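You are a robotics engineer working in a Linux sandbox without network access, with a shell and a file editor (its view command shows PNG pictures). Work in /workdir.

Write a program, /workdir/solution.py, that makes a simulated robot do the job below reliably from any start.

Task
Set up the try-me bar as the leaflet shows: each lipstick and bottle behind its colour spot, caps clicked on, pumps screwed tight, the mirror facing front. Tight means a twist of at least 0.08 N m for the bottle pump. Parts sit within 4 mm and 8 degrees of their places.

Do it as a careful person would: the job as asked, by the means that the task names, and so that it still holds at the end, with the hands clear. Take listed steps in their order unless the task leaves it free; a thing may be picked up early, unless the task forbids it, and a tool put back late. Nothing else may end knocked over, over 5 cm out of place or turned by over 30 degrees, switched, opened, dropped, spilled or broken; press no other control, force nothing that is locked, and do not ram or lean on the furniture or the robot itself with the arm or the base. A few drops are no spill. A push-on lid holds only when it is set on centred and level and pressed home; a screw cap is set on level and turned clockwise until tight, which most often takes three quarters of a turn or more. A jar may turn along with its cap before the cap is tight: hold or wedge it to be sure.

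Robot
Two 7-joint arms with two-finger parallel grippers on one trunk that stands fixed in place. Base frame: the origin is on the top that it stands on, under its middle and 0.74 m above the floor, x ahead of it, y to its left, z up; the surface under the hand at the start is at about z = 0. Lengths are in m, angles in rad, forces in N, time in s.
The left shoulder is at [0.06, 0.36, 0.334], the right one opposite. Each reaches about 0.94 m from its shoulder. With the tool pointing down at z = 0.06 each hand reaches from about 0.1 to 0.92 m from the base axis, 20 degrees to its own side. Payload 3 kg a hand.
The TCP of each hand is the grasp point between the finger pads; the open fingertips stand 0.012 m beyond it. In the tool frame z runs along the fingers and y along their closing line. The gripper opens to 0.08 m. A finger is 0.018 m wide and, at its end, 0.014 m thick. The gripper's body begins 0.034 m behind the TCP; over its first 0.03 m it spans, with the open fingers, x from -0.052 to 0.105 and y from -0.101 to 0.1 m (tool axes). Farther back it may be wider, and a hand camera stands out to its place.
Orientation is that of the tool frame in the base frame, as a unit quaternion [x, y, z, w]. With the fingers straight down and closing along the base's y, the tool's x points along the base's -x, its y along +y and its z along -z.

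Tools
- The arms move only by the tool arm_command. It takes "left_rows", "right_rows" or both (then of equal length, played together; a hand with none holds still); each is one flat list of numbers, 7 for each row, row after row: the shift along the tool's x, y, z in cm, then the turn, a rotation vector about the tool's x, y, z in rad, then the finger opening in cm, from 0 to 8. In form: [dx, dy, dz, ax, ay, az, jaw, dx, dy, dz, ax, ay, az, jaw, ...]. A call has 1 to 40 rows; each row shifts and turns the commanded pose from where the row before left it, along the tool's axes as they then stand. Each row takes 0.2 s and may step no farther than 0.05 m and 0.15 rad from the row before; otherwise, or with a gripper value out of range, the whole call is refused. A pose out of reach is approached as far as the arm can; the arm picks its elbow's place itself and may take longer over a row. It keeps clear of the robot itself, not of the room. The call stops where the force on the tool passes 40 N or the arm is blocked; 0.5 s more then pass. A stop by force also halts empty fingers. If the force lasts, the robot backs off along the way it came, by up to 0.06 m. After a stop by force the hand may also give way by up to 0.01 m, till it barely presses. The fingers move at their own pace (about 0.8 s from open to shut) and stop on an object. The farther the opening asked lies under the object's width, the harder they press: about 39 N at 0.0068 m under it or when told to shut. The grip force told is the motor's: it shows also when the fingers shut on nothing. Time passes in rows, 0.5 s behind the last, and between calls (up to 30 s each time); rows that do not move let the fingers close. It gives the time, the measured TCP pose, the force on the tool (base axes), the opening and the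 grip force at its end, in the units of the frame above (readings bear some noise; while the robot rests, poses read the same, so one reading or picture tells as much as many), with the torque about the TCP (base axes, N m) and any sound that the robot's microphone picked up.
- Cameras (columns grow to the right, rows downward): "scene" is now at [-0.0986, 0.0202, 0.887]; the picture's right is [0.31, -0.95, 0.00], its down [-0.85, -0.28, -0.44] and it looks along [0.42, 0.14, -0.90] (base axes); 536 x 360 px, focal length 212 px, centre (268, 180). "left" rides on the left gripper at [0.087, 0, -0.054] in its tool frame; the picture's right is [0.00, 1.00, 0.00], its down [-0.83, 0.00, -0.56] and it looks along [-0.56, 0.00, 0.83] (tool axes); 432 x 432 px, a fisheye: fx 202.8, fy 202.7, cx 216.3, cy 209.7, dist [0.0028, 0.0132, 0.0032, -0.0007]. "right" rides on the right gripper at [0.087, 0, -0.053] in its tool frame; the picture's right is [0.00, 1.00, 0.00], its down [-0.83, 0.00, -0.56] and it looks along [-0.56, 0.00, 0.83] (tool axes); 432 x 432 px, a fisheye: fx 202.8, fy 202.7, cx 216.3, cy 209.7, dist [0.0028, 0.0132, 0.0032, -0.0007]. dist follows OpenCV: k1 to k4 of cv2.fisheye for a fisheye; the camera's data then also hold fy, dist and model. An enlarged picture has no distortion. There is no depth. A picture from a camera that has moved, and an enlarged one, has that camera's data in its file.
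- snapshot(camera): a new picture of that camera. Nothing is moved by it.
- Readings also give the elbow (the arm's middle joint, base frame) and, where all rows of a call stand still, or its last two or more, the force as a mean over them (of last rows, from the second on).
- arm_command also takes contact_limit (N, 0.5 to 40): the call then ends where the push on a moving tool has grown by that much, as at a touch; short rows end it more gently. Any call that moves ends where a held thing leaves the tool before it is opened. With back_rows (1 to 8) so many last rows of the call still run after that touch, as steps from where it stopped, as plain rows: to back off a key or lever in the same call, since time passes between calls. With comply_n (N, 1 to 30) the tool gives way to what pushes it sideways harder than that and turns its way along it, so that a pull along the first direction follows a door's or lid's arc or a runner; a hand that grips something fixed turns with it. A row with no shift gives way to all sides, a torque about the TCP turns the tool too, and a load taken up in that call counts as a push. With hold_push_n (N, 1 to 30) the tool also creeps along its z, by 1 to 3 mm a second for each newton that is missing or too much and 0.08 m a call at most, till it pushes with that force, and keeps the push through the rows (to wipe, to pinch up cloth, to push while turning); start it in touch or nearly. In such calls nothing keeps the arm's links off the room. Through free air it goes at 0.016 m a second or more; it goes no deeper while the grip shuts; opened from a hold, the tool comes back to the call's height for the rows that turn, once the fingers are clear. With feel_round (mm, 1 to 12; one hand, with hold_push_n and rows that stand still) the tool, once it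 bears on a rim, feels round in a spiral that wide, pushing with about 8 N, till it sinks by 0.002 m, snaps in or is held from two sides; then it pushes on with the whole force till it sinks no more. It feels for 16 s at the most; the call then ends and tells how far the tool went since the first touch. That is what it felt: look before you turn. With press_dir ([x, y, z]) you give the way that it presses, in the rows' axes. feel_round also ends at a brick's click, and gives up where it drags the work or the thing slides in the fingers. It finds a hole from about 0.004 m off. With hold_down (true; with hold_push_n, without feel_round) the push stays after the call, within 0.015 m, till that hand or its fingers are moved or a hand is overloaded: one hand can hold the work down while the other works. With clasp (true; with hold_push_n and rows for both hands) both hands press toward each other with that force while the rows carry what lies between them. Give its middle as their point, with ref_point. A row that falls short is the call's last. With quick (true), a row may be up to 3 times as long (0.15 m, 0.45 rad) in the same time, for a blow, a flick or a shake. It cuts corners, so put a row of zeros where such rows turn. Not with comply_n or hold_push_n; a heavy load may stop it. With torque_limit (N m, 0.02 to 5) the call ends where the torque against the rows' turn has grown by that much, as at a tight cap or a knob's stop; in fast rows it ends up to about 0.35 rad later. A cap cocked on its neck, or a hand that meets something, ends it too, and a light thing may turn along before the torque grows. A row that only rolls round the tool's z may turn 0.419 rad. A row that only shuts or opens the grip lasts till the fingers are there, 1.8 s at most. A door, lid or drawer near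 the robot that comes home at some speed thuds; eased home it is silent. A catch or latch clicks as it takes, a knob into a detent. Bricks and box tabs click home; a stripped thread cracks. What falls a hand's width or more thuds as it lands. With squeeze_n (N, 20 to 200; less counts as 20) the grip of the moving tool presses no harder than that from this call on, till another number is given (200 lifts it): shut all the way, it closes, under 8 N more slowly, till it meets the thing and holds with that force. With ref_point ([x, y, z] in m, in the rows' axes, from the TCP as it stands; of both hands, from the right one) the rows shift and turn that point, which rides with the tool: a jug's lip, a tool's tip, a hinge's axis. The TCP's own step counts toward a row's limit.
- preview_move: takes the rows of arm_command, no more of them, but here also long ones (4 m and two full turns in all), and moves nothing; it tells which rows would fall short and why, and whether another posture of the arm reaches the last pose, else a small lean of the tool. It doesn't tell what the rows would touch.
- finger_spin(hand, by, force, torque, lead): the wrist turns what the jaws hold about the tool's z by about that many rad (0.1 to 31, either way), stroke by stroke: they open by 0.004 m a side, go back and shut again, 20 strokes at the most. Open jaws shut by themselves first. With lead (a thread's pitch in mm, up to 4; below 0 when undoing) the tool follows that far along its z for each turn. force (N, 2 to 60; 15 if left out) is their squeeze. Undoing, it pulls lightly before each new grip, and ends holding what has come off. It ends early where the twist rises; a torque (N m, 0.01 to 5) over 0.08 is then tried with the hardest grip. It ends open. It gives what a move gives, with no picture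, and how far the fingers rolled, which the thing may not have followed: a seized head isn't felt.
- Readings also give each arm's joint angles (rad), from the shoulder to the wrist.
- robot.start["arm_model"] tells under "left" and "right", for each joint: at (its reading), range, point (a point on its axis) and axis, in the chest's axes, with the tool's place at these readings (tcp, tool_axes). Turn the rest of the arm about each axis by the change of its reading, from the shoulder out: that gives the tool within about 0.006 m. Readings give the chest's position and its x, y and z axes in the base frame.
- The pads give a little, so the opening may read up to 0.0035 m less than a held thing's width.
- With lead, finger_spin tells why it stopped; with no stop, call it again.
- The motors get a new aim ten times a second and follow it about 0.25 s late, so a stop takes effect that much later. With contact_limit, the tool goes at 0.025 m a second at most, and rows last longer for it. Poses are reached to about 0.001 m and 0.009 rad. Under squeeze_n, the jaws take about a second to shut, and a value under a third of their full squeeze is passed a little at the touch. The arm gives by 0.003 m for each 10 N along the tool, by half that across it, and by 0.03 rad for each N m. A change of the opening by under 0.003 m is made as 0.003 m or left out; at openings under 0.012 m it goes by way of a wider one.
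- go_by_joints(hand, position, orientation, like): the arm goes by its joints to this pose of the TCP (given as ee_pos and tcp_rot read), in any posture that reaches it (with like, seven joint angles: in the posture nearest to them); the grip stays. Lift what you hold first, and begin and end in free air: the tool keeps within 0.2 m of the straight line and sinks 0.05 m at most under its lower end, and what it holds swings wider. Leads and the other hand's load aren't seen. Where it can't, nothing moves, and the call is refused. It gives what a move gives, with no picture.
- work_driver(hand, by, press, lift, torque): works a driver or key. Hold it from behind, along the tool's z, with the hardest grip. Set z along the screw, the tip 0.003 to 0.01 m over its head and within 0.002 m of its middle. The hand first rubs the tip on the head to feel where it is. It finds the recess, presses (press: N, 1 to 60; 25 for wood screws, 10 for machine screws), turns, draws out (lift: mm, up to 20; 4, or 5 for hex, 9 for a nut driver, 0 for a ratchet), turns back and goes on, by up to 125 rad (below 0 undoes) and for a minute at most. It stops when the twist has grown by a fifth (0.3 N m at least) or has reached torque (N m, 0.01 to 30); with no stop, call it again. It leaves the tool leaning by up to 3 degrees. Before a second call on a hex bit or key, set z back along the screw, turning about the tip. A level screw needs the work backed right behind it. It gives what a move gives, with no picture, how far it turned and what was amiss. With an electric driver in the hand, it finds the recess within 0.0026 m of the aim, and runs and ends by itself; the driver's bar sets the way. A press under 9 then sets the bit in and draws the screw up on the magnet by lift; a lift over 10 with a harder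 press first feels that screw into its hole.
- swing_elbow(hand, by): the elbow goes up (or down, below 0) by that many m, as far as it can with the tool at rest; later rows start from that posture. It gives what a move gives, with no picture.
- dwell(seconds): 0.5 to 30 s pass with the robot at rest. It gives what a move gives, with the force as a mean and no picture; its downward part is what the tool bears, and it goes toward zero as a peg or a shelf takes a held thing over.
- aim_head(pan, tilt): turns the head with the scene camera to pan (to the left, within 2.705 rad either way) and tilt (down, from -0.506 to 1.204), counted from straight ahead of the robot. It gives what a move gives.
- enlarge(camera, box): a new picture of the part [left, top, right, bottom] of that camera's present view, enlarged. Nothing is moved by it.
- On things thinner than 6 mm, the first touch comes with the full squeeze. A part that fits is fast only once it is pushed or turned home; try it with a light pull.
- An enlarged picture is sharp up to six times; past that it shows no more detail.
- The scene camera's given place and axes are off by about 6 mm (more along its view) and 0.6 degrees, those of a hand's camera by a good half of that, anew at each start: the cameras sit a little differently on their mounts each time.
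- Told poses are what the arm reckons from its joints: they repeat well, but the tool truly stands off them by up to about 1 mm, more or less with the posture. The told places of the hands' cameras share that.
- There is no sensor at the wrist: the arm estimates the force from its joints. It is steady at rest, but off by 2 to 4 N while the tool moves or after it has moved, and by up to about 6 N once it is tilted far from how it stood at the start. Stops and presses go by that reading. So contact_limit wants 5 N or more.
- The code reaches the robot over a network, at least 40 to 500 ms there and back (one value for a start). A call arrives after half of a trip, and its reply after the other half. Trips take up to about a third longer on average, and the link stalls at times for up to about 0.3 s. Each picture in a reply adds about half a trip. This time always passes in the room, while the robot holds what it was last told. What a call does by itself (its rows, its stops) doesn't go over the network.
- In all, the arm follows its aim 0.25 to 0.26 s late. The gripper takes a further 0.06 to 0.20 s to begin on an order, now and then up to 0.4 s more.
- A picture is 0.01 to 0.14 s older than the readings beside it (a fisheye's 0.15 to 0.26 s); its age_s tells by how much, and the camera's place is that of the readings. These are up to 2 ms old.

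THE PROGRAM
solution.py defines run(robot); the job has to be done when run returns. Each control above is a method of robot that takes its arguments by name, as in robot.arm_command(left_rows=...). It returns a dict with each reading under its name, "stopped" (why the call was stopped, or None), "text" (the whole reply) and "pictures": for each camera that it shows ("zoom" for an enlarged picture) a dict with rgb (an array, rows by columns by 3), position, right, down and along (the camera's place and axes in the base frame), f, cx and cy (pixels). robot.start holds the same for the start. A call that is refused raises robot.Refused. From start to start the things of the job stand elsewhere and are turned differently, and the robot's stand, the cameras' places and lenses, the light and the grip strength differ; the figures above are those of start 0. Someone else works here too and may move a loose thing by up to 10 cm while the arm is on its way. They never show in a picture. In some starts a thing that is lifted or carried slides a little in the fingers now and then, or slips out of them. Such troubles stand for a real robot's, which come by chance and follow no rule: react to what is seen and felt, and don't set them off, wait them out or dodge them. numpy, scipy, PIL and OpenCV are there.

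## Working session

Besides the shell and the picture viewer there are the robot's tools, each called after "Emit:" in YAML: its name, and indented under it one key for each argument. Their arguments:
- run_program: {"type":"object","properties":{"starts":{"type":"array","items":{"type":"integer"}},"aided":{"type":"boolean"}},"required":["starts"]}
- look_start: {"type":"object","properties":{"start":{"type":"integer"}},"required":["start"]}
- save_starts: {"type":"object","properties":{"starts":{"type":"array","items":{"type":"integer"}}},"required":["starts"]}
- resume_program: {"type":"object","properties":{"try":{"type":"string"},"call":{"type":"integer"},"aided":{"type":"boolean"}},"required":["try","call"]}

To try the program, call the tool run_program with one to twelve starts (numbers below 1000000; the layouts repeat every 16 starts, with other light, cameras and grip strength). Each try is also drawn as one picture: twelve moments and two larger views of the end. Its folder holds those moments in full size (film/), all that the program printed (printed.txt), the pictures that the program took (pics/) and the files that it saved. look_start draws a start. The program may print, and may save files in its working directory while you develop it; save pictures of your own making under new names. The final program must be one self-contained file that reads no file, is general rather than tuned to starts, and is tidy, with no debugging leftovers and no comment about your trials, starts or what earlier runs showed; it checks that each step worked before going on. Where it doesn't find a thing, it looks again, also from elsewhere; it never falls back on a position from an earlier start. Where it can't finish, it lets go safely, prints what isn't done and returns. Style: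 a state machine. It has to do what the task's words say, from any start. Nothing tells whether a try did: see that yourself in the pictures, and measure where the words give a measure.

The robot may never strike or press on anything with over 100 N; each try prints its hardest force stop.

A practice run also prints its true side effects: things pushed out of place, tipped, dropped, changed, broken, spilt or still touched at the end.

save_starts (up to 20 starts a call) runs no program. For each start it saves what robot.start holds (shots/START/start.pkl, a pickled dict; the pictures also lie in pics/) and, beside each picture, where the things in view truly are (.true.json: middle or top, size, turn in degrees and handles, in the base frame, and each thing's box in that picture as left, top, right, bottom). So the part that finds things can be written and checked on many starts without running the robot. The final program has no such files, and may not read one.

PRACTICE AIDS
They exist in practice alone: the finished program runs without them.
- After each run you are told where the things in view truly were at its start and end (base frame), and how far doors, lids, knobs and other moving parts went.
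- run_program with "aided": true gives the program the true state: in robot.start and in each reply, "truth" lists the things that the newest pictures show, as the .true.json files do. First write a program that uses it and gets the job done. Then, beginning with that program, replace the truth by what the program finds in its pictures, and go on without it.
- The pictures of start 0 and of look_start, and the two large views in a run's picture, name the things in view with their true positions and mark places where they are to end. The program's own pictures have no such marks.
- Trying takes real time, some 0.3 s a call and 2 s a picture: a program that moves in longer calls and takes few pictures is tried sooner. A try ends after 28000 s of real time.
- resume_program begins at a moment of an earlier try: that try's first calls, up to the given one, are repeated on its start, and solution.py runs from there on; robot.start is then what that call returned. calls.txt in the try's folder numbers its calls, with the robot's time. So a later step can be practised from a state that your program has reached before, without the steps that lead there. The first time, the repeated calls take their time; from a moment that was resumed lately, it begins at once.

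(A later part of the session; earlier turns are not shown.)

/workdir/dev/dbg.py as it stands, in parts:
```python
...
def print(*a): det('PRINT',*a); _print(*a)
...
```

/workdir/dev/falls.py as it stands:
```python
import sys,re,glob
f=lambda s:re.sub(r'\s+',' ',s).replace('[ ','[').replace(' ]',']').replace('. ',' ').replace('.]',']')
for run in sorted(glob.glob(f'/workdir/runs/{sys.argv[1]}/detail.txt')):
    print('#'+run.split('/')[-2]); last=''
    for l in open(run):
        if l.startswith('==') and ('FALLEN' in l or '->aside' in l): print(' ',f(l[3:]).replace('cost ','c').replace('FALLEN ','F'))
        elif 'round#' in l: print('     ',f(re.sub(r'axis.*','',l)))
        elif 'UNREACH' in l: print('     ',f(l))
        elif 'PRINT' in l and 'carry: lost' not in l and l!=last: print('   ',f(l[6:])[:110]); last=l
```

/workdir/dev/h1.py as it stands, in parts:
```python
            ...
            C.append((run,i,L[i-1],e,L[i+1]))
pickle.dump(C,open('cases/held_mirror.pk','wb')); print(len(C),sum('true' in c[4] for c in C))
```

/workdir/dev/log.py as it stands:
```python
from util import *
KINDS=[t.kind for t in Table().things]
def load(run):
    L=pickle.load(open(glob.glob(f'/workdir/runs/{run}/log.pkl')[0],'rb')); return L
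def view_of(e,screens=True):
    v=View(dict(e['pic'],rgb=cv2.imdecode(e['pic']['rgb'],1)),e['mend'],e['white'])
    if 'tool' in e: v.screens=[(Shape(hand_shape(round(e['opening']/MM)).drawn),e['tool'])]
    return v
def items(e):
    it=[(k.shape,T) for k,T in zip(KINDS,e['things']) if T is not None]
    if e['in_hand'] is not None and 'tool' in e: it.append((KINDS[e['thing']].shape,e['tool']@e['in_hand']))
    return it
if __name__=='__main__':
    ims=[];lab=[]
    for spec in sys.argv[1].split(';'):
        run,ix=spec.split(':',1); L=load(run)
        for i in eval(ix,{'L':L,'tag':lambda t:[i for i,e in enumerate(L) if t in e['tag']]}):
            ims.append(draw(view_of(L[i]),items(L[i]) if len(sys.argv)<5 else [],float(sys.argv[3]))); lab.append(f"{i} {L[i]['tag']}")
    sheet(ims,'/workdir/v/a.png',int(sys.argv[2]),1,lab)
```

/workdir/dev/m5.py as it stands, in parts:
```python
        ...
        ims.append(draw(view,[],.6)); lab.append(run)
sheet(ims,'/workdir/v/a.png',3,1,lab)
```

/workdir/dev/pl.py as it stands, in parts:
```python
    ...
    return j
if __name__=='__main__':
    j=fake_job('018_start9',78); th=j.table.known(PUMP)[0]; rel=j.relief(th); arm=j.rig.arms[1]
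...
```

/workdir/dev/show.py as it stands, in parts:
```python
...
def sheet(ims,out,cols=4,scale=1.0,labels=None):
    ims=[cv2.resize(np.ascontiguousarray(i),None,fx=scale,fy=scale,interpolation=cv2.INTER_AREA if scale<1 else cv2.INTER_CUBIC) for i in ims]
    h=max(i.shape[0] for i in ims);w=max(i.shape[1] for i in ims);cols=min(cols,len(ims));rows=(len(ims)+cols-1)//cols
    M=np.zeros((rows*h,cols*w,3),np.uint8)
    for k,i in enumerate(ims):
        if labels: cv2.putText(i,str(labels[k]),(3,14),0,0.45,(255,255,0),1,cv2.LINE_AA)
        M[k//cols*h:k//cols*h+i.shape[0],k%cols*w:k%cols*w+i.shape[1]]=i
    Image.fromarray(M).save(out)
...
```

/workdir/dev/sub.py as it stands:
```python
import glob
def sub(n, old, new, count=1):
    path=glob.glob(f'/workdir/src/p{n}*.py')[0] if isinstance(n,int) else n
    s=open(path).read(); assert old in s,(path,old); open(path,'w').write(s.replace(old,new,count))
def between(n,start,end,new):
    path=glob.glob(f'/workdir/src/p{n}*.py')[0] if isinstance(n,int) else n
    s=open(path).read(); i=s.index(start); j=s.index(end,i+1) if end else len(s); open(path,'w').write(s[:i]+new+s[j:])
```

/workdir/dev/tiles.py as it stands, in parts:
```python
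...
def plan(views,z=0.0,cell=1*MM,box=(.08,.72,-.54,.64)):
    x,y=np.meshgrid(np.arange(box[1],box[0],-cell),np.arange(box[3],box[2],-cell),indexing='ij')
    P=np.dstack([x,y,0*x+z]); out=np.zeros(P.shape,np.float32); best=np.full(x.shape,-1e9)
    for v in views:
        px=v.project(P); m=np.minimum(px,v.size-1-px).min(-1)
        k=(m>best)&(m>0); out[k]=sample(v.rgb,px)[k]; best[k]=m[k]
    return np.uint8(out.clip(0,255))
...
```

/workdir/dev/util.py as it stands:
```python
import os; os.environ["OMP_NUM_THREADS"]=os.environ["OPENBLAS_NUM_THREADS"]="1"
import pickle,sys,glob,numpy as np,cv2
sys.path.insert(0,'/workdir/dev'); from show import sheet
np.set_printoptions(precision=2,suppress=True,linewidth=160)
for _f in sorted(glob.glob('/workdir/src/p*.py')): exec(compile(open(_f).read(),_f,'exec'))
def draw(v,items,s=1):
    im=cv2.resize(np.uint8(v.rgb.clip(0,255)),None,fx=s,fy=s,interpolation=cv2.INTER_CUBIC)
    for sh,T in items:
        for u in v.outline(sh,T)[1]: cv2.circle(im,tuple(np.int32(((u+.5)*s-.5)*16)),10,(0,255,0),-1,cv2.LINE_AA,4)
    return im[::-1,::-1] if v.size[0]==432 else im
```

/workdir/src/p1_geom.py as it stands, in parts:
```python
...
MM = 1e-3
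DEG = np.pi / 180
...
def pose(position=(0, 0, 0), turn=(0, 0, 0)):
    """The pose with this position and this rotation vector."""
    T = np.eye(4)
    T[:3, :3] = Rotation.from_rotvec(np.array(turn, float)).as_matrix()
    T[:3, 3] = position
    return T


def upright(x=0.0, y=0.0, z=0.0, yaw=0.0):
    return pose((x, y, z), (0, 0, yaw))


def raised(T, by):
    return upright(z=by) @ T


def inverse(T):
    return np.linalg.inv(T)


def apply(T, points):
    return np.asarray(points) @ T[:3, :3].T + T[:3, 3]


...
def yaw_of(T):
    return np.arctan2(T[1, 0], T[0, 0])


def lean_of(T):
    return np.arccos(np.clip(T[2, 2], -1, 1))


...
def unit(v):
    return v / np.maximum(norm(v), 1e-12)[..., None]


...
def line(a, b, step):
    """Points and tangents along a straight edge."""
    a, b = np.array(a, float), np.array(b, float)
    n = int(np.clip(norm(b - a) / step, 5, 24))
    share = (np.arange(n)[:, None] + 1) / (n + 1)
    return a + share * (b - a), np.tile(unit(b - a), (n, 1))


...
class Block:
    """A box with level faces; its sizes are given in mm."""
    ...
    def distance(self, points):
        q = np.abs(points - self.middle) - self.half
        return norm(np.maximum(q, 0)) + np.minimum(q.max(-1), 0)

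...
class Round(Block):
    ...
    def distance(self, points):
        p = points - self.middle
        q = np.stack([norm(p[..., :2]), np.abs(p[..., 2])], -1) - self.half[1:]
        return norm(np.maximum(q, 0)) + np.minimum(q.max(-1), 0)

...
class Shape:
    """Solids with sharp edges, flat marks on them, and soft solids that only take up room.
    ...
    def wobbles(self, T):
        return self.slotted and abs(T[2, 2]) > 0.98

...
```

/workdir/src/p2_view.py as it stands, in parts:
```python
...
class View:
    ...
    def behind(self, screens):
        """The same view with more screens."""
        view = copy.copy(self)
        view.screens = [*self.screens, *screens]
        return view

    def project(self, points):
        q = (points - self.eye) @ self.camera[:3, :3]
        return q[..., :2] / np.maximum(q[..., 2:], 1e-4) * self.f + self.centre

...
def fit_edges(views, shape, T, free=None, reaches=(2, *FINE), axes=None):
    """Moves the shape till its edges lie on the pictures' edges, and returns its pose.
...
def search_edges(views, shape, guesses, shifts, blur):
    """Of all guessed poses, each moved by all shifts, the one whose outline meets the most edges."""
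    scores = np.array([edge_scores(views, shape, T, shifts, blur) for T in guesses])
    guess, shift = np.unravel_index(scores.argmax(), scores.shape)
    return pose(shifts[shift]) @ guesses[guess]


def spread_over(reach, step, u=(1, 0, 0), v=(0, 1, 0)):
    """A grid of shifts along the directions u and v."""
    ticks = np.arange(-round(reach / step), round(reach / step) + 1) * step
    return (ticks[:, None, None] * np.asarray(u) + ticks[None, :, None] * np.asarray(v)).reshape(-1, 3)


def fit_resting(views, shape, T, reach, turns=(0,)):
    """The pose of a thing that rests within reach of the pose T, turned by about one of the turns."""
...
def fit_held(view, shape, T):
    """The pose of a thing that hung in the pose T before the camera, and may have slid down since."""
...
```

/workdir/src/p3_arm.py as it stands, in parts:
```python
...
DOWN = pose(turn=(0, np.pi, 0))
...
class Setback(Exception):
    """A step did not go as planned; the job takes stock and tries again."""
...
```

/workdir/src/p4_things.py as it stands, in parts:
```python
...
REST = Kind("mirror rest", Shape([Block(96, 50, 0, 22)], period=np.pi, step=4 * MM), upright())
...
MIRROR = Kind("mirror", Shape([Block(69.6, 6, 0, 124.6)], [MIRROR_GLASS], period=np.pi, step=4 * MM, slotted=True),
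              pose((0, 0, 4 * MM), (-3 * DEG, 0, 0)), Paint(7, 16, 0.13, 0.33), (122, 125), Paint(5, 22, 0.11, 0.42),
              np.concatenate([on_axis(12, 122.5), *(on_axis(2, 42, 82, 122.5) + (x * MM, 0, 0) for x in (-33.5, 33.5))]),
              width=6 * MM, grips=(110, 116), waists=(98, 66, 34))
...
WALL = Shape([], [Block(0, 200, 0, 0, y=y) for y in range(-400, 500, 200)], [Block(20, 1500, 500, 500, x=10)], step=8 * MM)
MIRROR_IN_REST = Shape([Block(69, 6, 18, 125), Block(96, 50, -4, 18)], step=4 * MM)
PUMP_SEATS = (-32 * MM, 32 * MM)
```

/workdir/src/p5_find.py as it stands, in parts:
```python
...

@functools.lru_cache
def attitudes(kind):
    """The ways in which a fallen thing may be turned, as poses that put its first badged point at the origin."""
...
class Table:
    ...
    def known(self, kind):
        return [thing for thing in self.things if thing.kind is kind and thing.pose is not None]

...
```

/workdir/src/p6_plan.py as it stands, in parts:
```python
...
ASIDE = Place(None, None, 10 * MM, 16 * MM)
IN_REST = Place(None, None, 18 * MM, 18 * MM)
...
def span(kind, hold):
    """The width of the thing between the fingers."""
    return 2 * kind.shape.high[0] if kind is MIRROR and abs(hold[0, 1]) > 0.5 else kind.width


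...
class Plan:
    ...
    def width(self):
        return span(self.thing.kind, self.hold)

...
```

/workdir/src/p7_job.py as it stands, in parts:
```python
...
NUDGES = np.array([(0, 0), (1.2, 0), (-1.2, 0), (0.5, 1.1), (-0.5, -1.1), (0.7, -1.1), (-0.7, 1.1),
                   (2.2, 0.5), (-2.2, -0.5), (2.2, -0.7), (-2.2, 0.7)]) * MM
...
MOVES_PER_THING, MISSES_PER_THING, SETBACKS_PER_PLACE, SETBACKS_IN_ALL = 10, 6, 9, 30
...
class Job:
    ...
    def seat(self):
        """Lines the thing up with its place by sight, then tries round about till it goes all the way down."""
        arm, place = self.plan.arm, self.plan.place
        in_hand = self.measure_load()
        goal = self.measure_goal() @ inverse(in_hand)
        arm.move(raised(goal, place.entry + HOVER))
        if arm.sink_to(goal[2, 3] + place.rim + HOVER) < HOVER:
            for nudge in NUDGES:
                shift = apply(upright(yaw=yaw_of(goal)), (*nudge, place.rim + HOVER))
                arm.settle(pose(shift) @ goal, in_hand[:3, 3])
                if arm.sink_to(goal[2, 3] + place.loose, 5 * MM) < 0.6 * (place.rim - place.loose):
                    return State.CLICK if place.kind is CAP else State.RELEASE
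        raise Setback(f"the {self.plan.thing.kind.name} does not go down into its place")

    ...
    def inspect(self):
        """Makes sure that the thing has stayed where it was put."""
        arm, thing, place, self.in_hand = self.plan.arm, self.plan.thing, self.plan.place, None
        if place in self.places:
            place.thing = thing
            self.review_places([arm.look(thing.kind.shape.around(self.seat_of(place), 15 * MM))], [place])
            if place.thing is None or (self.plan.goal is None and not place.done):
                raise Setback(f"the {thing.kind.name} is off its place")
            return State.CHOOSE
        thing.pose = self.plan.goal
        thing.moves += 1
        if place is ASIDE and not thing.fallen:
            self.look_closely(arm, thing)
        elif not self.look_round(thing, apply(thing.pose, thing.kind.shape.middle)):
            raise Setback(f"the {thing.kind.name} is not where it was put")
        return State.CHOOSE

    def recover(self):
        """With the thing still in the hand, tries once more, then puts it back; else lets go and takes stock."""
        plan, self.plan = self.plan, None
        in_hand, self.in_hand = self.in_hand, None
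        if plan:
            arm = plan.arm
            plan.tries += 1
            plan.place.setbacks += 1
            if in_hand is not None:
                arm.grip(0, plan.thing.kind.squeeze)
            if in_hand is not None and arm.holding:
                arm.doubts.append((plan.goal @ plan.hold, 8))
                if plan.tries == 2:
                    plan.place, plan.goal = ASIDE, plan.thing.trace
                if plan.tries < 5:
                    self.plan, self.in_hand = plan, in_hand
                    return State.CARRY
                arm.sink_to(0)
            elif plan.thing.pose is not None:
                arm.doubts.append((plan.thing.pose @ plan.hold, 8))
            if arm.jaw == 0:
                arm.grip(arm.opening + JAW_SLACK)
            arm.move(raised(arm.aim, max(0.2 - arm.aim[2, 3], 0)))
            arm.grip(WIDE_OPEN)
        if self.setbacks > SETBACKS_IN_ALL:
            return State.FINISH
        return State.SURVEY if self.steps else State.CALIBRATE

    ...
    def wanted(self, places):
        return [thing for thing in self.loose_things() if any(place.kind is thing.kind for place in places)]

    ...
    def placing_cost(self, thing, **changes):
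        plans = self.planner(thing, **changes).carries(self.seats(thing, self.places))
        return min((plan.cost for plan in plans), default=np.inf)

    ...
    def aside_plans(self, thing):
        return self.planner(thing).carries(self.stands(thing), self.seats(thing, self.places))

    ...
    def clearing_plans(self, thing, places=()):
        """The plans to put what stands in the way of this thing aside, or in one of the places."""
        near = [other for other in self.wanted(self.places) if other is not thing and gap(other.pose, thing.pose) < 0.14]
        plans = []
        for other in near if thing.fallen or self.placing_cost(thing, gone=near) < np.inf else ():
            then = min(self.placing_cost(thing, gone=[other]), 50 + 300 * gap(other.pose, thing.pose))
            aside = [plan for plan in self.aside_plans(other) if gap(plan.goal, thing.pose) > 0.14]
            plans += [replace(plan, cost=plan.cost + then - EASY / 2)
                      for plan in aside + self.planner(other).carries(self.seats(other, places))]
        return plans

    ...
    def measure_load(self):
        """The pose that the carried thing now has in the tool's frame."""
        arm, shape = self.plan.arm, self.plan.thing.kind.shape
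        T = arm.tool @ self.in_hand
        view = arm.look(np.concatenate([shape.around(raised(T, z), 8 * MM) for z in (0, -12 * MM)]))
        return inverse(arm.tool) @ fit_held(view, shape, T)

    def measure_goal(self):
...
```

```bash
cd /workdir/dev; cat > h2.py <<'EOF'
from pl import *
import util
C=pickle.load(open('cases/held_mirror.pk','rb'))
def pipeline(c,shape,bias=(0,0,0)):
    run,i,a,g,m=c; k=g['thing']
    scr=[(K.shape,T) for n,(K,T) in enumerate(zip(KINDS,g['things'])) if T is not None and n!=k]
    P=fit_resting([view_of(a).behind(scr)],shape,a['things'][k],9*MM,(0,-6*DEG,6*DEG))
    # the grip went by the logged pose; take over only the new estimate's shift along the free direction
    T=g['tool']@inverse(g['hold']); T=raised(T,P[2,3]-T[2,3]); x=unit(g['tool'][:3,0]*(1,1,0))
    d0=((apply(P,(0,0,.11))-apply(T,(0,0,.11)))@x); T=pose(d0*x)@T
    H0=inverse(g['tool'])@T
    T=at_grip(view_of(g).behind(scr),shape,T)
    H1=inverse(g['tool'])@T
    T=m['tool']@H1; F=fit_held(view_of(m),shape,pose(upright(yaw=yaw_of(m['tool']))[:3,:3]@bias)@T)
    return m['tool']@H0,T,F
def at_grip(view,shape,T):
    T = search_edges([view], shape, [T], spread_over(3.2 * MM, 0.8 * MM), 0.4 * MM)
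    return fit_edges([view], shape, T, (1, 1, 0, 0, 0, 0))
def err(c,T):
    m=c[4]; return (apply(T,(0,0,.0623))-m['true']['centre'])@T[:3,:3]/MM
if __name__=='__main__':
    plain=Shape(MIRROR.shape.solids,period=np.pi,step=4*MM,slotted=True); E=[]
    for c in C:
        if 'true' not in c[4] or c[4]['true']['tilt']>8 or lean_of(c[3]['things'][c[3]['thing']])>.2: continue
        e=[err(c,T)[:2] for s in (MIRROR.shape,plain) for T in pipeline(c,s)]; E.append(e)
        print(c[0],c[1],'E' if span(MIRROR,c[3]['hold'])>.01 else 'F',round(lean_of(c[3]['hold']@DOWN)/DEG),*np.round(e,1))
    print(np.sqrt(np.mean(np.square(E),0)).tolist())
EOF
python3 h2.py
```

```text
021_start0 99 F 0 [-2. -1.] [-0.7 -1.5] [-0.5 -1.6] [-0.8 -1. ] [-3.  -1.4] [-3.  -1.7]
021_start10 65 F 0 [1.7 0. ] [1.8 0.9] [1.  0.7] [1.7 0. ] [1.8 0.9] [1.  0.7]
021_start11 64 E 24 [0.7 0.3] [0.4 0.4] [ 0.3 -0.1] [0.7 0.4] [0.4 0.3] [ 0.1 -0.2]
021_start12 63 F 0 [ 0.8 -0.2] [ 0.4 -0.9] [ 0.4 -0.6] [ 0.8 -0.2] [ 0.5 -0.8] [ 0.4 -0.7]
021_start13 63 E 12 [0.6 0.1] [0.5 0. ] [ 0.7 -0.1] [0.6 0.2] [0.4 0.2] [0.4 0.2]
021_start14 63 F 0 [0.7 0.1] [3.  0.2] [0.5 0.2] [0.7 0.1] [3.  0.2] [0.5 0.2]
021_start15 64 E 24 [0.5 0.5] [0.1 0.5] [-0.1  0.5] [0.5 0.6] [0.  0.5] [-0.   0.1]
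021_start3 64 F 0 [-1.8 -0.3] [-2.  -0.2] [-2.  -0.9] [-1.8 -0.3] [-2.  -0.2] [-2.  -0.7]
021_start5 134 F 24 [-1.8 -0.3] [-1.5 -0.6] [-1.7 -0.5] [-1.8 -0.3] [-1.5 -0.6] [-1.7 -0.5]
021_start6 118 F 0 [-0.3  0.4] [-0.4  0.2] [0.4 0.6] [-0.3  0.4] [-0.4  0.2] [0.4 0.6]
021_start7 64 F 0 [-2.5  0.2] [-0.3 -0.3] [ 1.3 -0.6] [2.3 0.2] [-0.3 -0.3] [ 1.3 -0.6]
021_start9 63 F 0 [ 1.3 -0.2] [ 0.8 -1.1] [ 1.1 -0.7] [ 1.3 -0.2] [ 0.8 -1.1] [ 1.1 -0.7]
023_start16 151 F 0 [-0.3 -0.7] [ 1.3 -1.4] [ 0.4 -0.9] [-0.3 -0.7] [ 1.3 -1.1] [ 0.3 -1.2]
024_start32 263 F 0 [-0.8  0.3] [-2.8  0. ] [-2.7  0. ] [-0.8  0.3] [-2.7  0.1] [-2.7 -0.5]
024_start34 94 F 0 [-0.4  0.4] [-1.   0.2] [-1.2 -0.1] [-0.4  0.4] [-1.   0.2] [-1.3 -0.1]
024_start36 200 F 24 [-0.2 -1.3] [ 0.5 -2.3] [ 0.5 -1.4] [-0.2 -1.3] [ 0.8 -2.3] [ 0.6 -1.4]
024_start38 86 F 0 [-1.7 -0. ] [-2.4  0.4] [-2.  -0.1] [-1.7 -0. ] [-2.4  0.4] [-2.  -0.1]
024_start39 97 F 0 [ 0.3 -0.3] [-0.2 -0.5] [-0.6 -0.8] [ 0.3 -0.3] [-0.2 -0.5] [-0.6 -0.8]
024_start40 154 E 24 [0.3 0.4] [-0.6  0.3] [-0.3 -0.1] [0.3 0.5] [-0.5  0.3] [-0.4 -0.6]
028_start48 108 F 0 [-1.4 -0.1] [-0.7 -0. ] [-0.9 -0.4] [-1.4 -0.1] [-0.7 -0. ] [-0.9 -0.4]
028_start56 95 E 24 [1.1 0.1] [ 1.3 -0.2] [ 0.8 -0.6] [1.1 1.5] [ 0.9 -0.1] [ 0.2 -0.8]
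028_start57 93 F 12 [1.2 0.2] [2.  0.1] [ 1.3 -0.1] [1.2 0.2] [2.  0.1] [ 1.3 -0.1]
[[1.200424547816795, 0.4463294603686544], [1.4044402947378019, 0.8027628086333645], [1.151092512911472, 0.6766883748455025], [1.1142010046761028, 0.5553077258009625], [1.5168331095905696, 0.7589270948504102], [1.2961424058284121, 0.728465784521834]]
```

```bash
cd /workdir/dev; cat > h3.py <<'EOF'
from h2 import *
ims=[];lab=[]
cs=[c for c in C if 'true' in c[4] and c[4]['true']['tilt']<8 and lean_of(c[3]['things'][c[3]['thing']])<.2 and span(MIRROR,c[3]['hold'])<.01]
for P in ((1,124.6),(1,0),(-1,124.6)):
  for c in cs[:14]:
    m=c[4]; v=view_of(m); T=pipeline(c,MIRROR.shape)[2]; T=T@pose((-err(c,T)[0]*MM,0,0))
    s=np.sign(apply(inverse(T),v.eye)[0]); p=v.project(apply(T,(P[0]*s*.0348,0,P[1]*MM)))
    im=cv2.getRectSubPix(np.float32(cv2.imdecode(m['pic']['rgb'],1)),(32,64),tuple(map(float,p))); im=np.uint8(cv2.resize(im,None,fx=3,fy=3,interpolation=cv2.INTER_CUBIC).clip(0,255))
    for k in range(-4,5,2):
        q=v.project(apply(T,(P[0]*s*.0348+k*MM,0,P[1]*MM)))-p; cv2.line(im,(0,int(96+3*q[1])),(10 if k==0 else 4,int(96+3*q[1])),(0,255,0))
    ims.append(im[::-1,::-1]); lab.append(str(c[4]['true']['tilt']))
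sheet(ims,'/workdir/v/a.png',14,1,lab)
EOF
python3 h3.py
```

```text
(no output)
```

View /workdir/v/a.png

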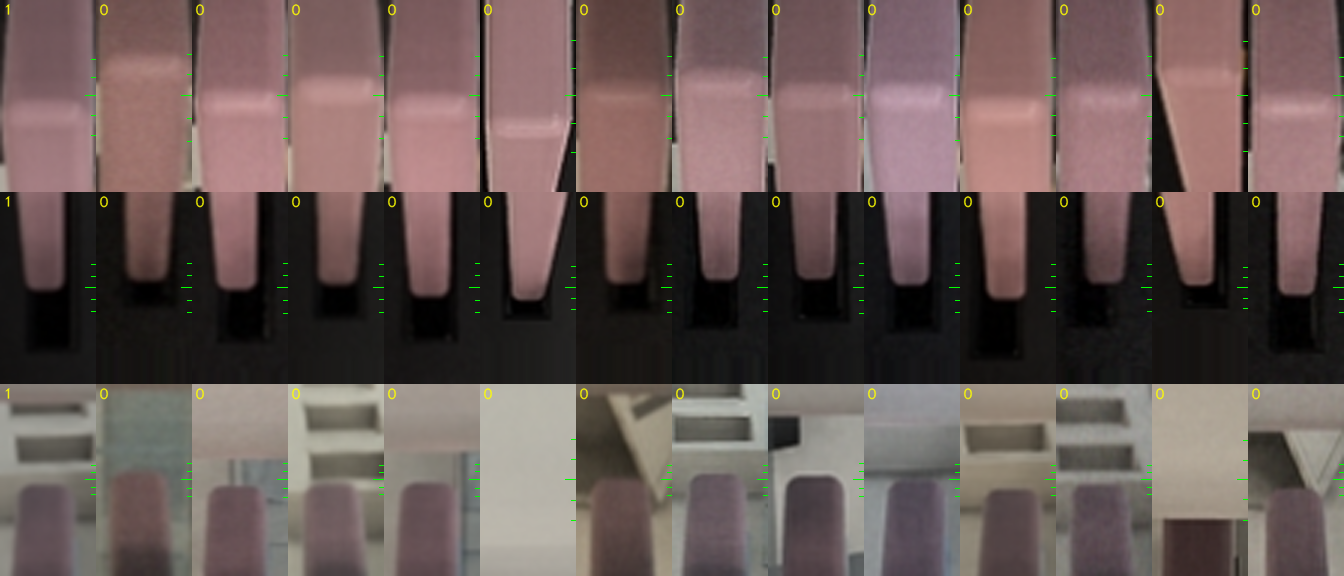

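```bash
cd /workdir/dev; cat > h4.py <<'EOF'
from h2 import *
ENDS=[Block(0,4,z,z,x=x) for z in (0,124.6) for x in(-34.8,34.8)]
CORN=Shape([],ENDS,MIRROR.shape.solids,step=.3*MM); FOOT=Shape([],ENDS[:2],MIRROR.shape.solids,step=.3*MM)
def edge_on(view,T):
    T=search_edges([view],CORN,[raised(T,-4*MM)],spread_over(9*MM,.5*MM,T[:3,0],T[:3,2]),.5*MM)
    return T,fit_edges([view],FOOT,T,(1,0,0,0,0,0),(2.5,1),T)
ims=[];lab=[]
for c in C:
    if span(MIRROR,c[3]['hold'])>.01: continue
    m=c[4]; v=view_of(m); T=fit_held(v,MIRROR.shape,m['tool']@m['in_hand'])
    R=[edge_on(v,T@pose((x*MM,0,z*MM))) for x,z in((0,0),(3.2,2.1),(-3.3,-1.2))]
    print(c[0],c[1],round(lean_of(c[3]['hold']@DOWN)/DEG),*[np.round((inverse(T)@r[0])[[0,2],3]/MM,1) for r in R],'foot',*[np.round((inverse(T)@r[1])[0,3]/MM,1) for r in R],*([np.round(err(c,X),1) for X in (T,*R[0])] if 'true' in m else []))
    ims.append(draw(v,[(CORN,R[0][1])],1)[:,190:245]); lab.append(c[0][9:])
sheet(ims,'/workdir/v/a.png',20,1,lab)
EOF
python3 h4.py
```

```text
021_start0 99 0 [ 1.5 -0.5] [ 1.2 -0.4] [ 1.2 -0.2] foot 1.0 1.0 0.9 [-1.4 -1.6 -0.9] [ 0.1 -1.6 -1.4] [-0.3 -1.6 -1.4]
021_start10 65 0 [-0.5  0.5] [-0.3  0.6] [-0.3  0.3] foot -0.5 -0.5 -0.4 [ 1.3  1.  -0.7] [ 0.8  1.  -0.2] [ 0.8  1.  -0.2]
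021_start12 63 0 [ 0.5 -0.5] [-0.3  1.1] [ 0.7 -0.7] foot 0.2 -0.4 0.2 [-0.5 -0.6 -0. ] [ 0.  -0.6 -0.5] [-0.3 -0.6 -0.5]
021_start14 63 0 [-1.  2.] [-1.3  2.1] [-0.8  1.8] foot -0.6 -0.7 -0.6 [ 0.4  0.1 -0.2] [-0.6  0.1  1.8] [-0.3  0.1  1.8]
021_start3 64 0 [0.5 0.5] [-0.3  2.1] [0.7 0.3] foot 0.2 -0.3 0.3 [-2.  -0.9 -0.8] [-1.5 -0.9 -0.3] [-1.7 -0.9 -0.3]
021_start5 134 24 [-1.  3.] [-1.3  4.6] [-0.8  2.8] foot -1.0 -1.2 -1.0 [-1.7 -0.5 -0.5] [-2.7 -0.5  2.5] [-2.7 -0.5  2.5]
021_start6 118 0 [0. 0.] [-0.3  0.1] [ 0.2 -0.2] foot -0.2 -0.3 -0.2 [0.8 0.7 0.3] [0.8 0.7 0.3] [0.6 0.7 0.3]
021_start7 64 0 [-0.5  0.5] [0.2 0.1] [-0.3  0.3] foot -0.4 -0.2 -0.3 [ 1.4 -0.6 -0.7] [ 0.9 -0.6 -0.2] [ 1.  -0.6 -0.2]
021_start9 63 0 [0. 0.] [ 0.7 -0.4] [ 0.2 -0.2] foot 0.2 0.3 0.3 [ 1.1 -0.8 -0.4] [ 1.1 -0.8 -0.4] [ 1.3 -0.8 -0.4]
022_start25 171 12 [-1.  -0.5] [-0.3 -1.9] [-0.8 -0.7] foot -1.1 -0.8 -1.0
023_start16 151 0 [-0.5  1. ] [-0.8  1.1] [-0.3  0.8] foot -0.4 -0.4 -0.3 [ 0.4 -0.9 -0.5] [-0.1 -0.9  0.5] [ 0.  -0.9  0.5]
024_start32 263 0 [-0.  2.] [ 0.7 -0.4] [-0.3  3.3] foot -0.0 0.7 -0.5 [-2.7 -0.5 -0.5] [-2.7 -0.5  1.5] [-2.7 -0.5  1.5]
024_start34 94 0 [0.  0.5] [-0.3  0.6] [0.2 0.3] foot -0.2 -0.2 -0.1 [ 0.7 -0.3 -0.7] [ 0.7 -0.2 -0.2] [ 0.5 -0.2 -0.2]
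024_start36 200 24 [-0.5  5. ] [-0.8  6.6] [-0.3 -3.2] foot -0.9 -1.1 0.1 [ 0.5 -1.4 -0.5] [ 0.  -1.4  4.5] [-0.3 -1.4  4.5]
024_start38 86 0 [ 0.5 -0.5] [ 0.7 -0.4] [ 0.2 -0.2] foot 0.8 0.8 0.7 [-2.  -0.1 -0.2] [-1.5 -0.1 -0.7] [-1.2 -0.1 -0.7]
024_start39 97 0 [0.5 0. ] [-0.3  1.1] [-0.3  1.3] foot 0.1 -0.3 -0.3 [ 0.7 -0.9 -0.1] [ 1.2 -0.9 -0.1] [ 0.7 -0.9 -0.1]
025_start100 63 0 [-0.5  2. ] [-0.8  2.1] [-0.3  1.8] foot -0.5 -0.6 -0.4
025_start101 63 0 [1. 0.] [0.7 0.1] [ 1.2 -0.2] foot 0.6 0.6 0.7
025_start104 120 36 [-0.5  3.5] [-0.8  5.1] [-0.3  1.8] foot -0.5 -0.6 -0.4
025_start106 64 0 [ 0.  -0.5] [-0.3 -0.4] [ 0.2 -0.7] foot -0.4 -0.4 -0.4
025_start108 63 0 [-1.  2.] [-1.3  2.1] [-0.8  1.8] foot -1.2 -1.2 -1.1
025_start110 106 0 [-1.5  3. ] [-1.3  3.1] [-1.3  2.8] foot -1.5 -1.5 -1.4
025_start110 113 0 [0. 2.] [1.2 0.1] [ 1.7 -0.2] foot 0.6 1.2 1.3
028_start48 108 0 [0.5 0. ] [0.2 0.1] [0.2 0.3] foot 0.0 -0.0 -0.1 [-0.3 -0.5 -0.1] [ 0.2 -0.4 -0.1] [-0.3 -0.4 -0.1]
028_start55 47 58 [  1.5 -11. ] [  1.7 -10.9] [  0.2 -11.7] foot 1.5 1.7 0.2 [-0.1  0.4 -8.3] [  1.4   0.4 -19.3] [  1.4   0.4 -19.3]
028_start55 58 58 [-0.5  3.5] [-0.8  3.1] [-0.3  3.3] foot -0.5 -0.8 -0.3 [-0.4  0.1 -1.2] [-0.9  0.1  2.3] [-0.9  0.1  2.3]
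028_start55 122 0 [1.  1.5] [0.7 1.1] [0.7 1.3] foot 0.8 0.7 0.7 [-0.6 -0.4 -0.3] [ 0.4 -0.4  1.2] [ 0.2 -0.4  1.2]
028_start57 93 12 [1.5 4. ] [1.7 4.1] [1.2 3.8] foot 1.5 1.5 1.4 [-0.5 -0.3 -5.4] [ 1.  -0.3 -1.4] [ 1.  -0.3 -1.4]
029_start112 68 0 [-1.  3.] [-0.8  3.1] [-0.8  2.8] foot -1.2 -1.2 -1.1
029_start113 67 12 [3. 0.] [2.7 0.1] [2.7 0.3] foot 2.6 2.6 2.5
029_start114 67 0 [-1.5  3. ] [-0.3  0.1] [-1.3  2.8] foot -0.9 0.0 -0.9
029_start115 63 0 [ 3. -1.] [ 2.7 -0.9] [ 2.2 -0.7] foot 2.4 2.4 2.3
029_start118 63 0 [-0.  0.] [ 0.7 -0.4] [ 0.2 -0.2] foot -0.0 0.1 0.1
029_start119 64 0 [-0.5  2. ] [-0.8  2.1] [-0.3  1.8] foot -0.7 -0.8 -0.7
029_start121 63 0 [0.5 0. ] [0.2 0.1] [0.2 0.3] foot -0.0 -0.0 -0.1
029_start126 63 0 [-5.   0.5] [-4.8  0.6] [-5.3  0.8] foot -5.0 -5.1 -5.1
```

View /workdir/v/a.png

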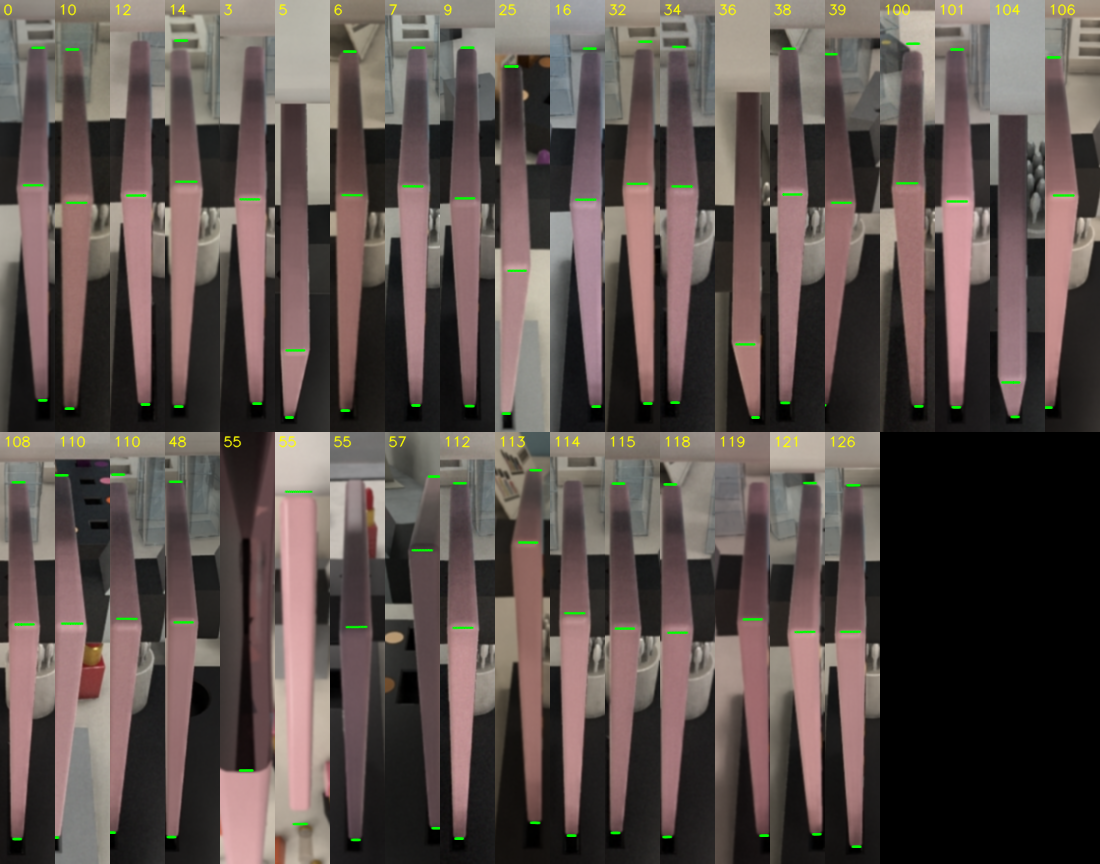

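```bash
cd /workdir; python3 dev/falls.py "029_start126"; grep -B6 -A3 "not where it should be" runs/029_start118/detail.txt | cut -c1-200; grep "^survey" runs/029_start118/detail.txt | cut -c200-400; cd dev; cat > ed18.py <<'EOF'
from sub import *
sub(4,'MIRROR_IN_REST =','''MIRROR_FOOT, MIRROR_CORNERS = (Shape([], [Block(0, 4, z, z, x) for z in levels for x in (-34.8, 34.8)],
                                     MIRROR.shape.solids, step=0.3 * MM) for levels in ([0], [0, 124.6]))
MIRROR_IN_REST =''')
sub(5,'''@functools.lru_cache
def attitudes''','''def fit_held_edge_on(view, T):
    """The pose of the held mirror in a view in which only its corners tell where it is along its width."""
    shifts = spread_over(8 * MM, 0.5 * MM, T[:3, 0], T[:3, 2]) - (0, 0, 7.5 * MM)
    cornered = search_edges([view], MIRROR_CORNERS, [T], shifts, 0.5 * MM)
    T = fit_held(view, MIRROR.shape, raised(cornered, (T - cornered)[2, 3]))
    return fit_edges([view], MIRROR_FOOT, T, (1, 0, 0, 0, 0, 0), (2.5, 1))


@functools.lru_cache
def attitudes''')
sub(7,'''        return inverse(arm.tool) @ fit_held(view, shape, T)
''','''        edge_on = self.plan.width == MIRROR.width
        return inverse(arm.tool) @ (fit_held_edge_on(view, T) if edge_on else fit_held(view, shape, T))
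''')
sub(7,'for nudge in NUDGES:','for nudge in NUDGES * (1.8 if self.plan.tries % 2 and not place.on else 1):')
sub(7,'''                    plan.place, plan.goal = ASIDE, plan.thing.trace
''','''                    from_rest = plan.thing.kind.shape.wobbles(plan.thing.trace) and self.table.known(REST)
                    plan.place, plan.goal = IN_REST if from_rest else ASIDE, plan.thing.trace
''')
sub(7,'''            raise Setback(f"the {thing.kind.name} is not where it was put")
''','''            raise Setback(f"the {thing.kind.name} is not where it was put")
        for own in self.places:
            if own.kind is thing.kind:
                own.setbacks = min(own.setbacks, SETBACKS_PER_PLACE // 2)
''')
between(7,'        near = [other for other in self.wanted(self.places) if other is not thing and gap','            plans += [replace','''        def away(T):
            return thing.kind.shape.distance(apply(inverse(thing.pose), T[:3, 3]))

        near = [other for other in self.wanted(self.places) if other is not thing and away(other.pose) < 0.13]
        plans = []
        for other in near if thing.fallen or self.placing_cost(thing, gone=near) < np.inf else ():
            then = min(self.placing_cost(thing, gone=[other]), 55 + 300 * away(other.pose))
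            aside = [plan for plan in self.aside_plans(other) if away(plan.goal) > 0.13]
''')
EOF
python3 ed18.py; cat > h5.py <<'EOF'
from h2 import *
for c in C:
    if span(MIRROR,c[3]['hold'])>.01: continue
    m=c[4]; v=view_of(m); T0=m['tool']@m['in_hand']; T=fit_held(v,MIRROR.shape,T0)
    R=[fit_held_edge_on(v,T0@pose((x*MM,0,z*MM))) for x,z in((0,0),(2.2,0),(-2.3,0),(0,6),(1,11))]
    print(c[0],c[1],round(lean_of(c[3]['hold']@DOWN)/DEG),*[np.round((inverse(T)@r)[:3,3]/MM,1) for r in R],*([np.round(err(c,X),1) for X in (T,R[0])] if 'true' in m else []))
EOF
python3 h5.py | sed 's/  */ /g; s/\[ /[/g'
```

```text
#029_start126
    seat: the mirror does not go down into its place 
    approach: the mirror is no longer where it was 
       round#83+4 mirror lead [490 435 4] like 0.69 at [479.6 383 3] lean 90 
    choose: the mirror is not in sight, or not in reach 
  t=1561.3 mirror->push left c40.5 h-10 tilt-60 w70 at [519 431] cpu 5.4 F90 lean 0/0 to [515 408 3] 
       round#120+4 mirror lead [475 359 3] like 0.74 at [475.5 359.5 3] lean 90 
  t=1620.7 mirror->bed left c68.3 h98 tilt-74 w70 at [515 407] cpu 9.9 F90 lean 16/16 to [422 381 25] 
       round#127+4 mirror lead [422 443 24] like 0.80 at [421.3 444.1 25] lean 90 
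  t=1709.1 mirror->rest left c37.8 h98 tilt-42 w70 at [421 382] cpu 0.5 F90 lean 48/42 to [422 443 4] 
       round#136+4 mirror lead [422 443 66] like 0.56 at [416.2 443.1 65.7] lean 6 
    Not done: mirror 
    t=1039.1 r {'contact': 6} p=[375.1 -29.2  57.1] F=[-1.8, -1.1, 0.4] o=19.1/31.9 TOUCH 
  short 0.1
    t=1040.4 r {'squeeze': 200} p=[375.1 -29.2  57.1] F=[-2.1, -0.8, 0.1] o=43.1/0.0  
  seen#90 plum lipstick 0.69
== t=1041.9 cap->cap of the coral lipstick left cost 6.6 h32 tilt-0 w20 at [238.  28.] cpu 3.6
  close#92 reach share 0.11 LOST
PRINT reach: the cap is not where it should be
    t=1073.5 l {'squeeze': 200} p=[236.3  26.7 200.4] F=[0.7, -0.4, -0.5] o=79.9/0.1  
  seen#105 bar 0.84
  seen#105 plum lipstick 0.53
 483] swa[ 556 -183] cap[145  79] cap[237  28] cap[215 176] cap[192 101]
wa[443 -28] cap[145  79] cap[205 -14] cap[215 176] cap[192 101]
021_start0 99 0 [0.9 -0. -0. ] [0.9 -0. 0. ] [0.9 -0. -0. ] [-1.1 -0. 6. ] [0.9 0.1 -0.2] [-1.4 -1.6 -0.9] [-0.5 -1.7 -0.9]
021_start10 65 0 [-0.3 -0.4 -0. ] [-0.3 -0.4 -0. ] [-0.3 -0.4 0. ] [-0.7 0.1 1.2] [-3.7 -0.4 11. ] [1.3 1. -0.7] [1. 0.7 -0.7]
021_start12 63 0 [-0. 0. 0.] [-0. 0. 0.] [-0. 0. -0.] [-0.3 0.3 0.9] [-0.3 0.3 0.9] [-0.5 -0.6 -0. ] [-0.5 -0.6 -0. ]
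021_start14 63 0 [-0. 0. -0.] [-0. 0. -0.] [-0. 0. 0.] [0.2 0.2 -0.6] [0.2 0.2 -0.6] [0.4 0.1 -0.2] [0.3 0.1 -0.2]
021_start3 64 0 [0.4 0. 0. ] [0.4 -0. -0. ] [0.4 0. 0. ] [-0.2 0.4 1.7] [-0.2 0.4 1.7] [-2. -0.9 -0.8] [-1.6 -0.9 -0.8]
021_start5 134 24 [-0.8 -0. -0. ] [-0.8 -0. -0. ] [-0.8 -0. 0. ] [-1.1 0.3 3. ] [-1.1 0.3 2.9] [-1.7 -0.5 -0.5] [-2.5 -0.5 -0.5]
021_start6 118 0 [-0.2 -0.2 0. ] [-0.2 -0.2 -0. ] [-0.2 -0.2 0. ] [-0.2 -0.2 -0. ] [-0.2 -0.2 -0. ] [0.8 0.7 0.3] [0.6 0.6 0.3]
021_start7 64 0 [-0.2 -0. 0. ] [-0.2 0. 0. ] [-0.2 0. -0. ] [-0.6 0. 1. ] [-0.6 0. 1. ] [1.4 -0.6 -0.7] [1.2 -0.6 -0.7]
021_start9 63 0 [0.2 -0. 0. ] [0.2 0. -0. ] [0.2 0. 0. ] [0.3 -0.1 -0.2] [0.3 -0.1 -0.2] [1.1 -0.8 -0.4] [1.3 -0.8 -0.4]
022_start25 171 12 [-1.2 -0. -0. ] [-1.2 0.1 -0. ] [-1.2 0.1 0. ] [-1.7 -0.1 1.9] [-1.6 -0.1 2. ]
023_start16 151 0 [-0.1 -0. 0. ] [-0.1 -0. 0. ] [-0.1 -0. -0. ] [-0.3 -0.4 0.8] [-0.3 -0.4 0.8] [0.4 -0.9 -0.5] [0.3 -0.9 -0.5]
024_start32 263 0 [0.6 -0. -0. ] [0.6 0.7 0. ] [0.6 0.7 -0. ] [0.6 0.2 0. ] [0.6 0.2 0. ] [-2.7 -0.5 -0.5] [-2.1 -0.5 -0.5]
024_start34 94 0 [-0. 0. -0.] [-0. -0. -0.] [-0. 0. 0.] [0.1 0.3 -0.5] [0.1 0.3 -0.5] [0.7 -0.3 -0.7] [0.7 -0.3 -0.7]
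024_start36 200 24 [-0.4 0. 0. ] [-0.4 -0. 0. ] [-0.3 0. -0. ] [-0.6 0.2 2.6] [-0.7 0.1 3.8] [0.5 -1.4 -0.5] [0.2 -1.4 -0.5]
024_start38 86 0 [0.6 -0. -0. ] [0.6 0.1 0. ] [0.6 0. -0. ] [0.7 0.4 -0.1] [0.7 0.4 -0.1] [-2. -0.1 -0.2] [-1.4 -0.1 -0.2]
024_start39 97 0 [0. 0. -0.] [0. -0. 0.] [0. 0. -0.] [0. -0.3 0.1] [0. -0.3 0.1] [0.7 -0.9 -0.1] [0.7 -0.9 -0.1]
025_start100 63 0 [0.1 -0. -0. ] [0.1 -0. 0. ] [0.1 -0. -0. ] [0. 0.3 0.3] [-0.6 0.2 2.1]
025_start101 63 0 [0.6 -0. 0. ] [0.6 0. -0. ] [0.6 0. 0. ] [0.3 -0.3 1.1] [0.3 -0.3 1.1]
025_start104 120 36 [-0.3 -0. -0. ] [-0.3 0. -0. ] [-0.3 -0. 0. ] [-0.4 1.1 1.9] [-0.4 1.1 1.9]
025_start106 64 0 [-0.5 -0. -0. ] [-0.5 -0. -0. ] [-0.5 -0. 0. ] [-0.3 -0.2 -0.4] [-3.9 0.1 11. ]
025_start108 63 0 [-1.3 -0.1 2.4] [-1.3 -0.1 2.4] [-1.3 -0.1 2.3] [-0.9 0.1 1.2] [-0.9 0.1 1.2]
025_start110 106 0 [-0.6 0. -0. ] [-0.6 0. -0. ] [-0.6 0. 0. ] [-1.5 0.1 2.9] [-1.5 0.1 2.9]
025_start110 113 0 [1.2 -0. 0. ] [1.2 -0. 0. ] [1.2 -0. 0. ] [1.3 -0.1 -0.5] [1.3 -0.1 -0.5]
028_start48 108 0 [-0. -0. 0.] [-0. 0. 0.] [0. 0. -0.] [-2. 0.1 6. ] [-0.5 -0. 1.5] [-0.3 -0.5 -0.1] [-0.3 -0.4 -0.1]
028_start55 47 58 [-8. -0.4 8.2] [-5.8 -0.3 8.2] [-10.4 -0.3 8.2] [-8. -0.8 -1.8] [-7. -0.5 3.9] [-0.1 0.4 -8.3] [-8.1 0.1 -0.1]
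028_start55 58 58 [-8. -0. -1.1] [-5.1 0.2 1.9] [-8.9 0. 1.9] [-0.5 -0.6 -7.7] [-4.2 -1.3 12.9] [-0.4 0.1 -1.2] [-8.4 0. -2.3]
028_start55 122 0 [0.3 -0.1 -0. ] [0.3 -0.2 0. ] [0.3 -0.4 -0. ] [0.4 0.2 0.3] [0.4 0.2 0.4] [-0.6 -0.4 -0.3] [-0.3 -0.5 -0.3]
028_start57 93 12 [1.8 0.2 4.8] [1.8 0.2 4.8] [1.8 0.2 4.8] [1.5 0.1 3.9] [1.5 0.1 3.9] [-0.5 -0.3 -5.4] [1.4 -0.1 -0.5]
029_start112 68 0 [-1.2 -0.4 3.1] [-1.2 -0.4 3.1] [-1.2 -0.4 3.1] [-1.7 -0. 4.7] [-1.7 -0. 4.7]
029_start113 67 12 [2.7 0.4 -0. ] [2.7 0.4 -0. ] [2.7 0.4 -0. ] [3.5 0.4 -2. ] [3.1 0. -0.8]
029_start114 67 0 [0.1 0. 0. ] [0.1 0. 0. ] [0.1 0. -0. ] [0.3 0.3 -0.8] [-0.6 0.3 1.9]
029_start115 63 0 [2.1 0. 0. ] [2.1 0. -0. ] [2.1 0. 0. ] [1.9 -0.2 0.5] [1.9 -0.2 0.5]
029_start118 63 0 [-0. -0. 0.] [-0. -0. 0.] [-0. -0. -0.] [-0.3 -0.2 1. ] [-0.3 -0.2 1. ]
029_start119 64 0 [-0. 0. 0.] [-0. -0. 0.] [-0. -0. -0.] [-2.1 0.3 6. ] [-3.9 0.3 11. ]
029_start121 63 0 [-0. 0. -0.] [-0. 0. -0.] [-0. 0. 0.] [-1.8 0. 6. ] [-3.3 -0. 11. ]
029_start126 63 0 [-4.9 0.5 -0. ] [-4.9 0.5 -0. ] [-4.9 0.5 -0. ] [-5.1 0.3 0.7] [-5.1 0.3 0.7]
```

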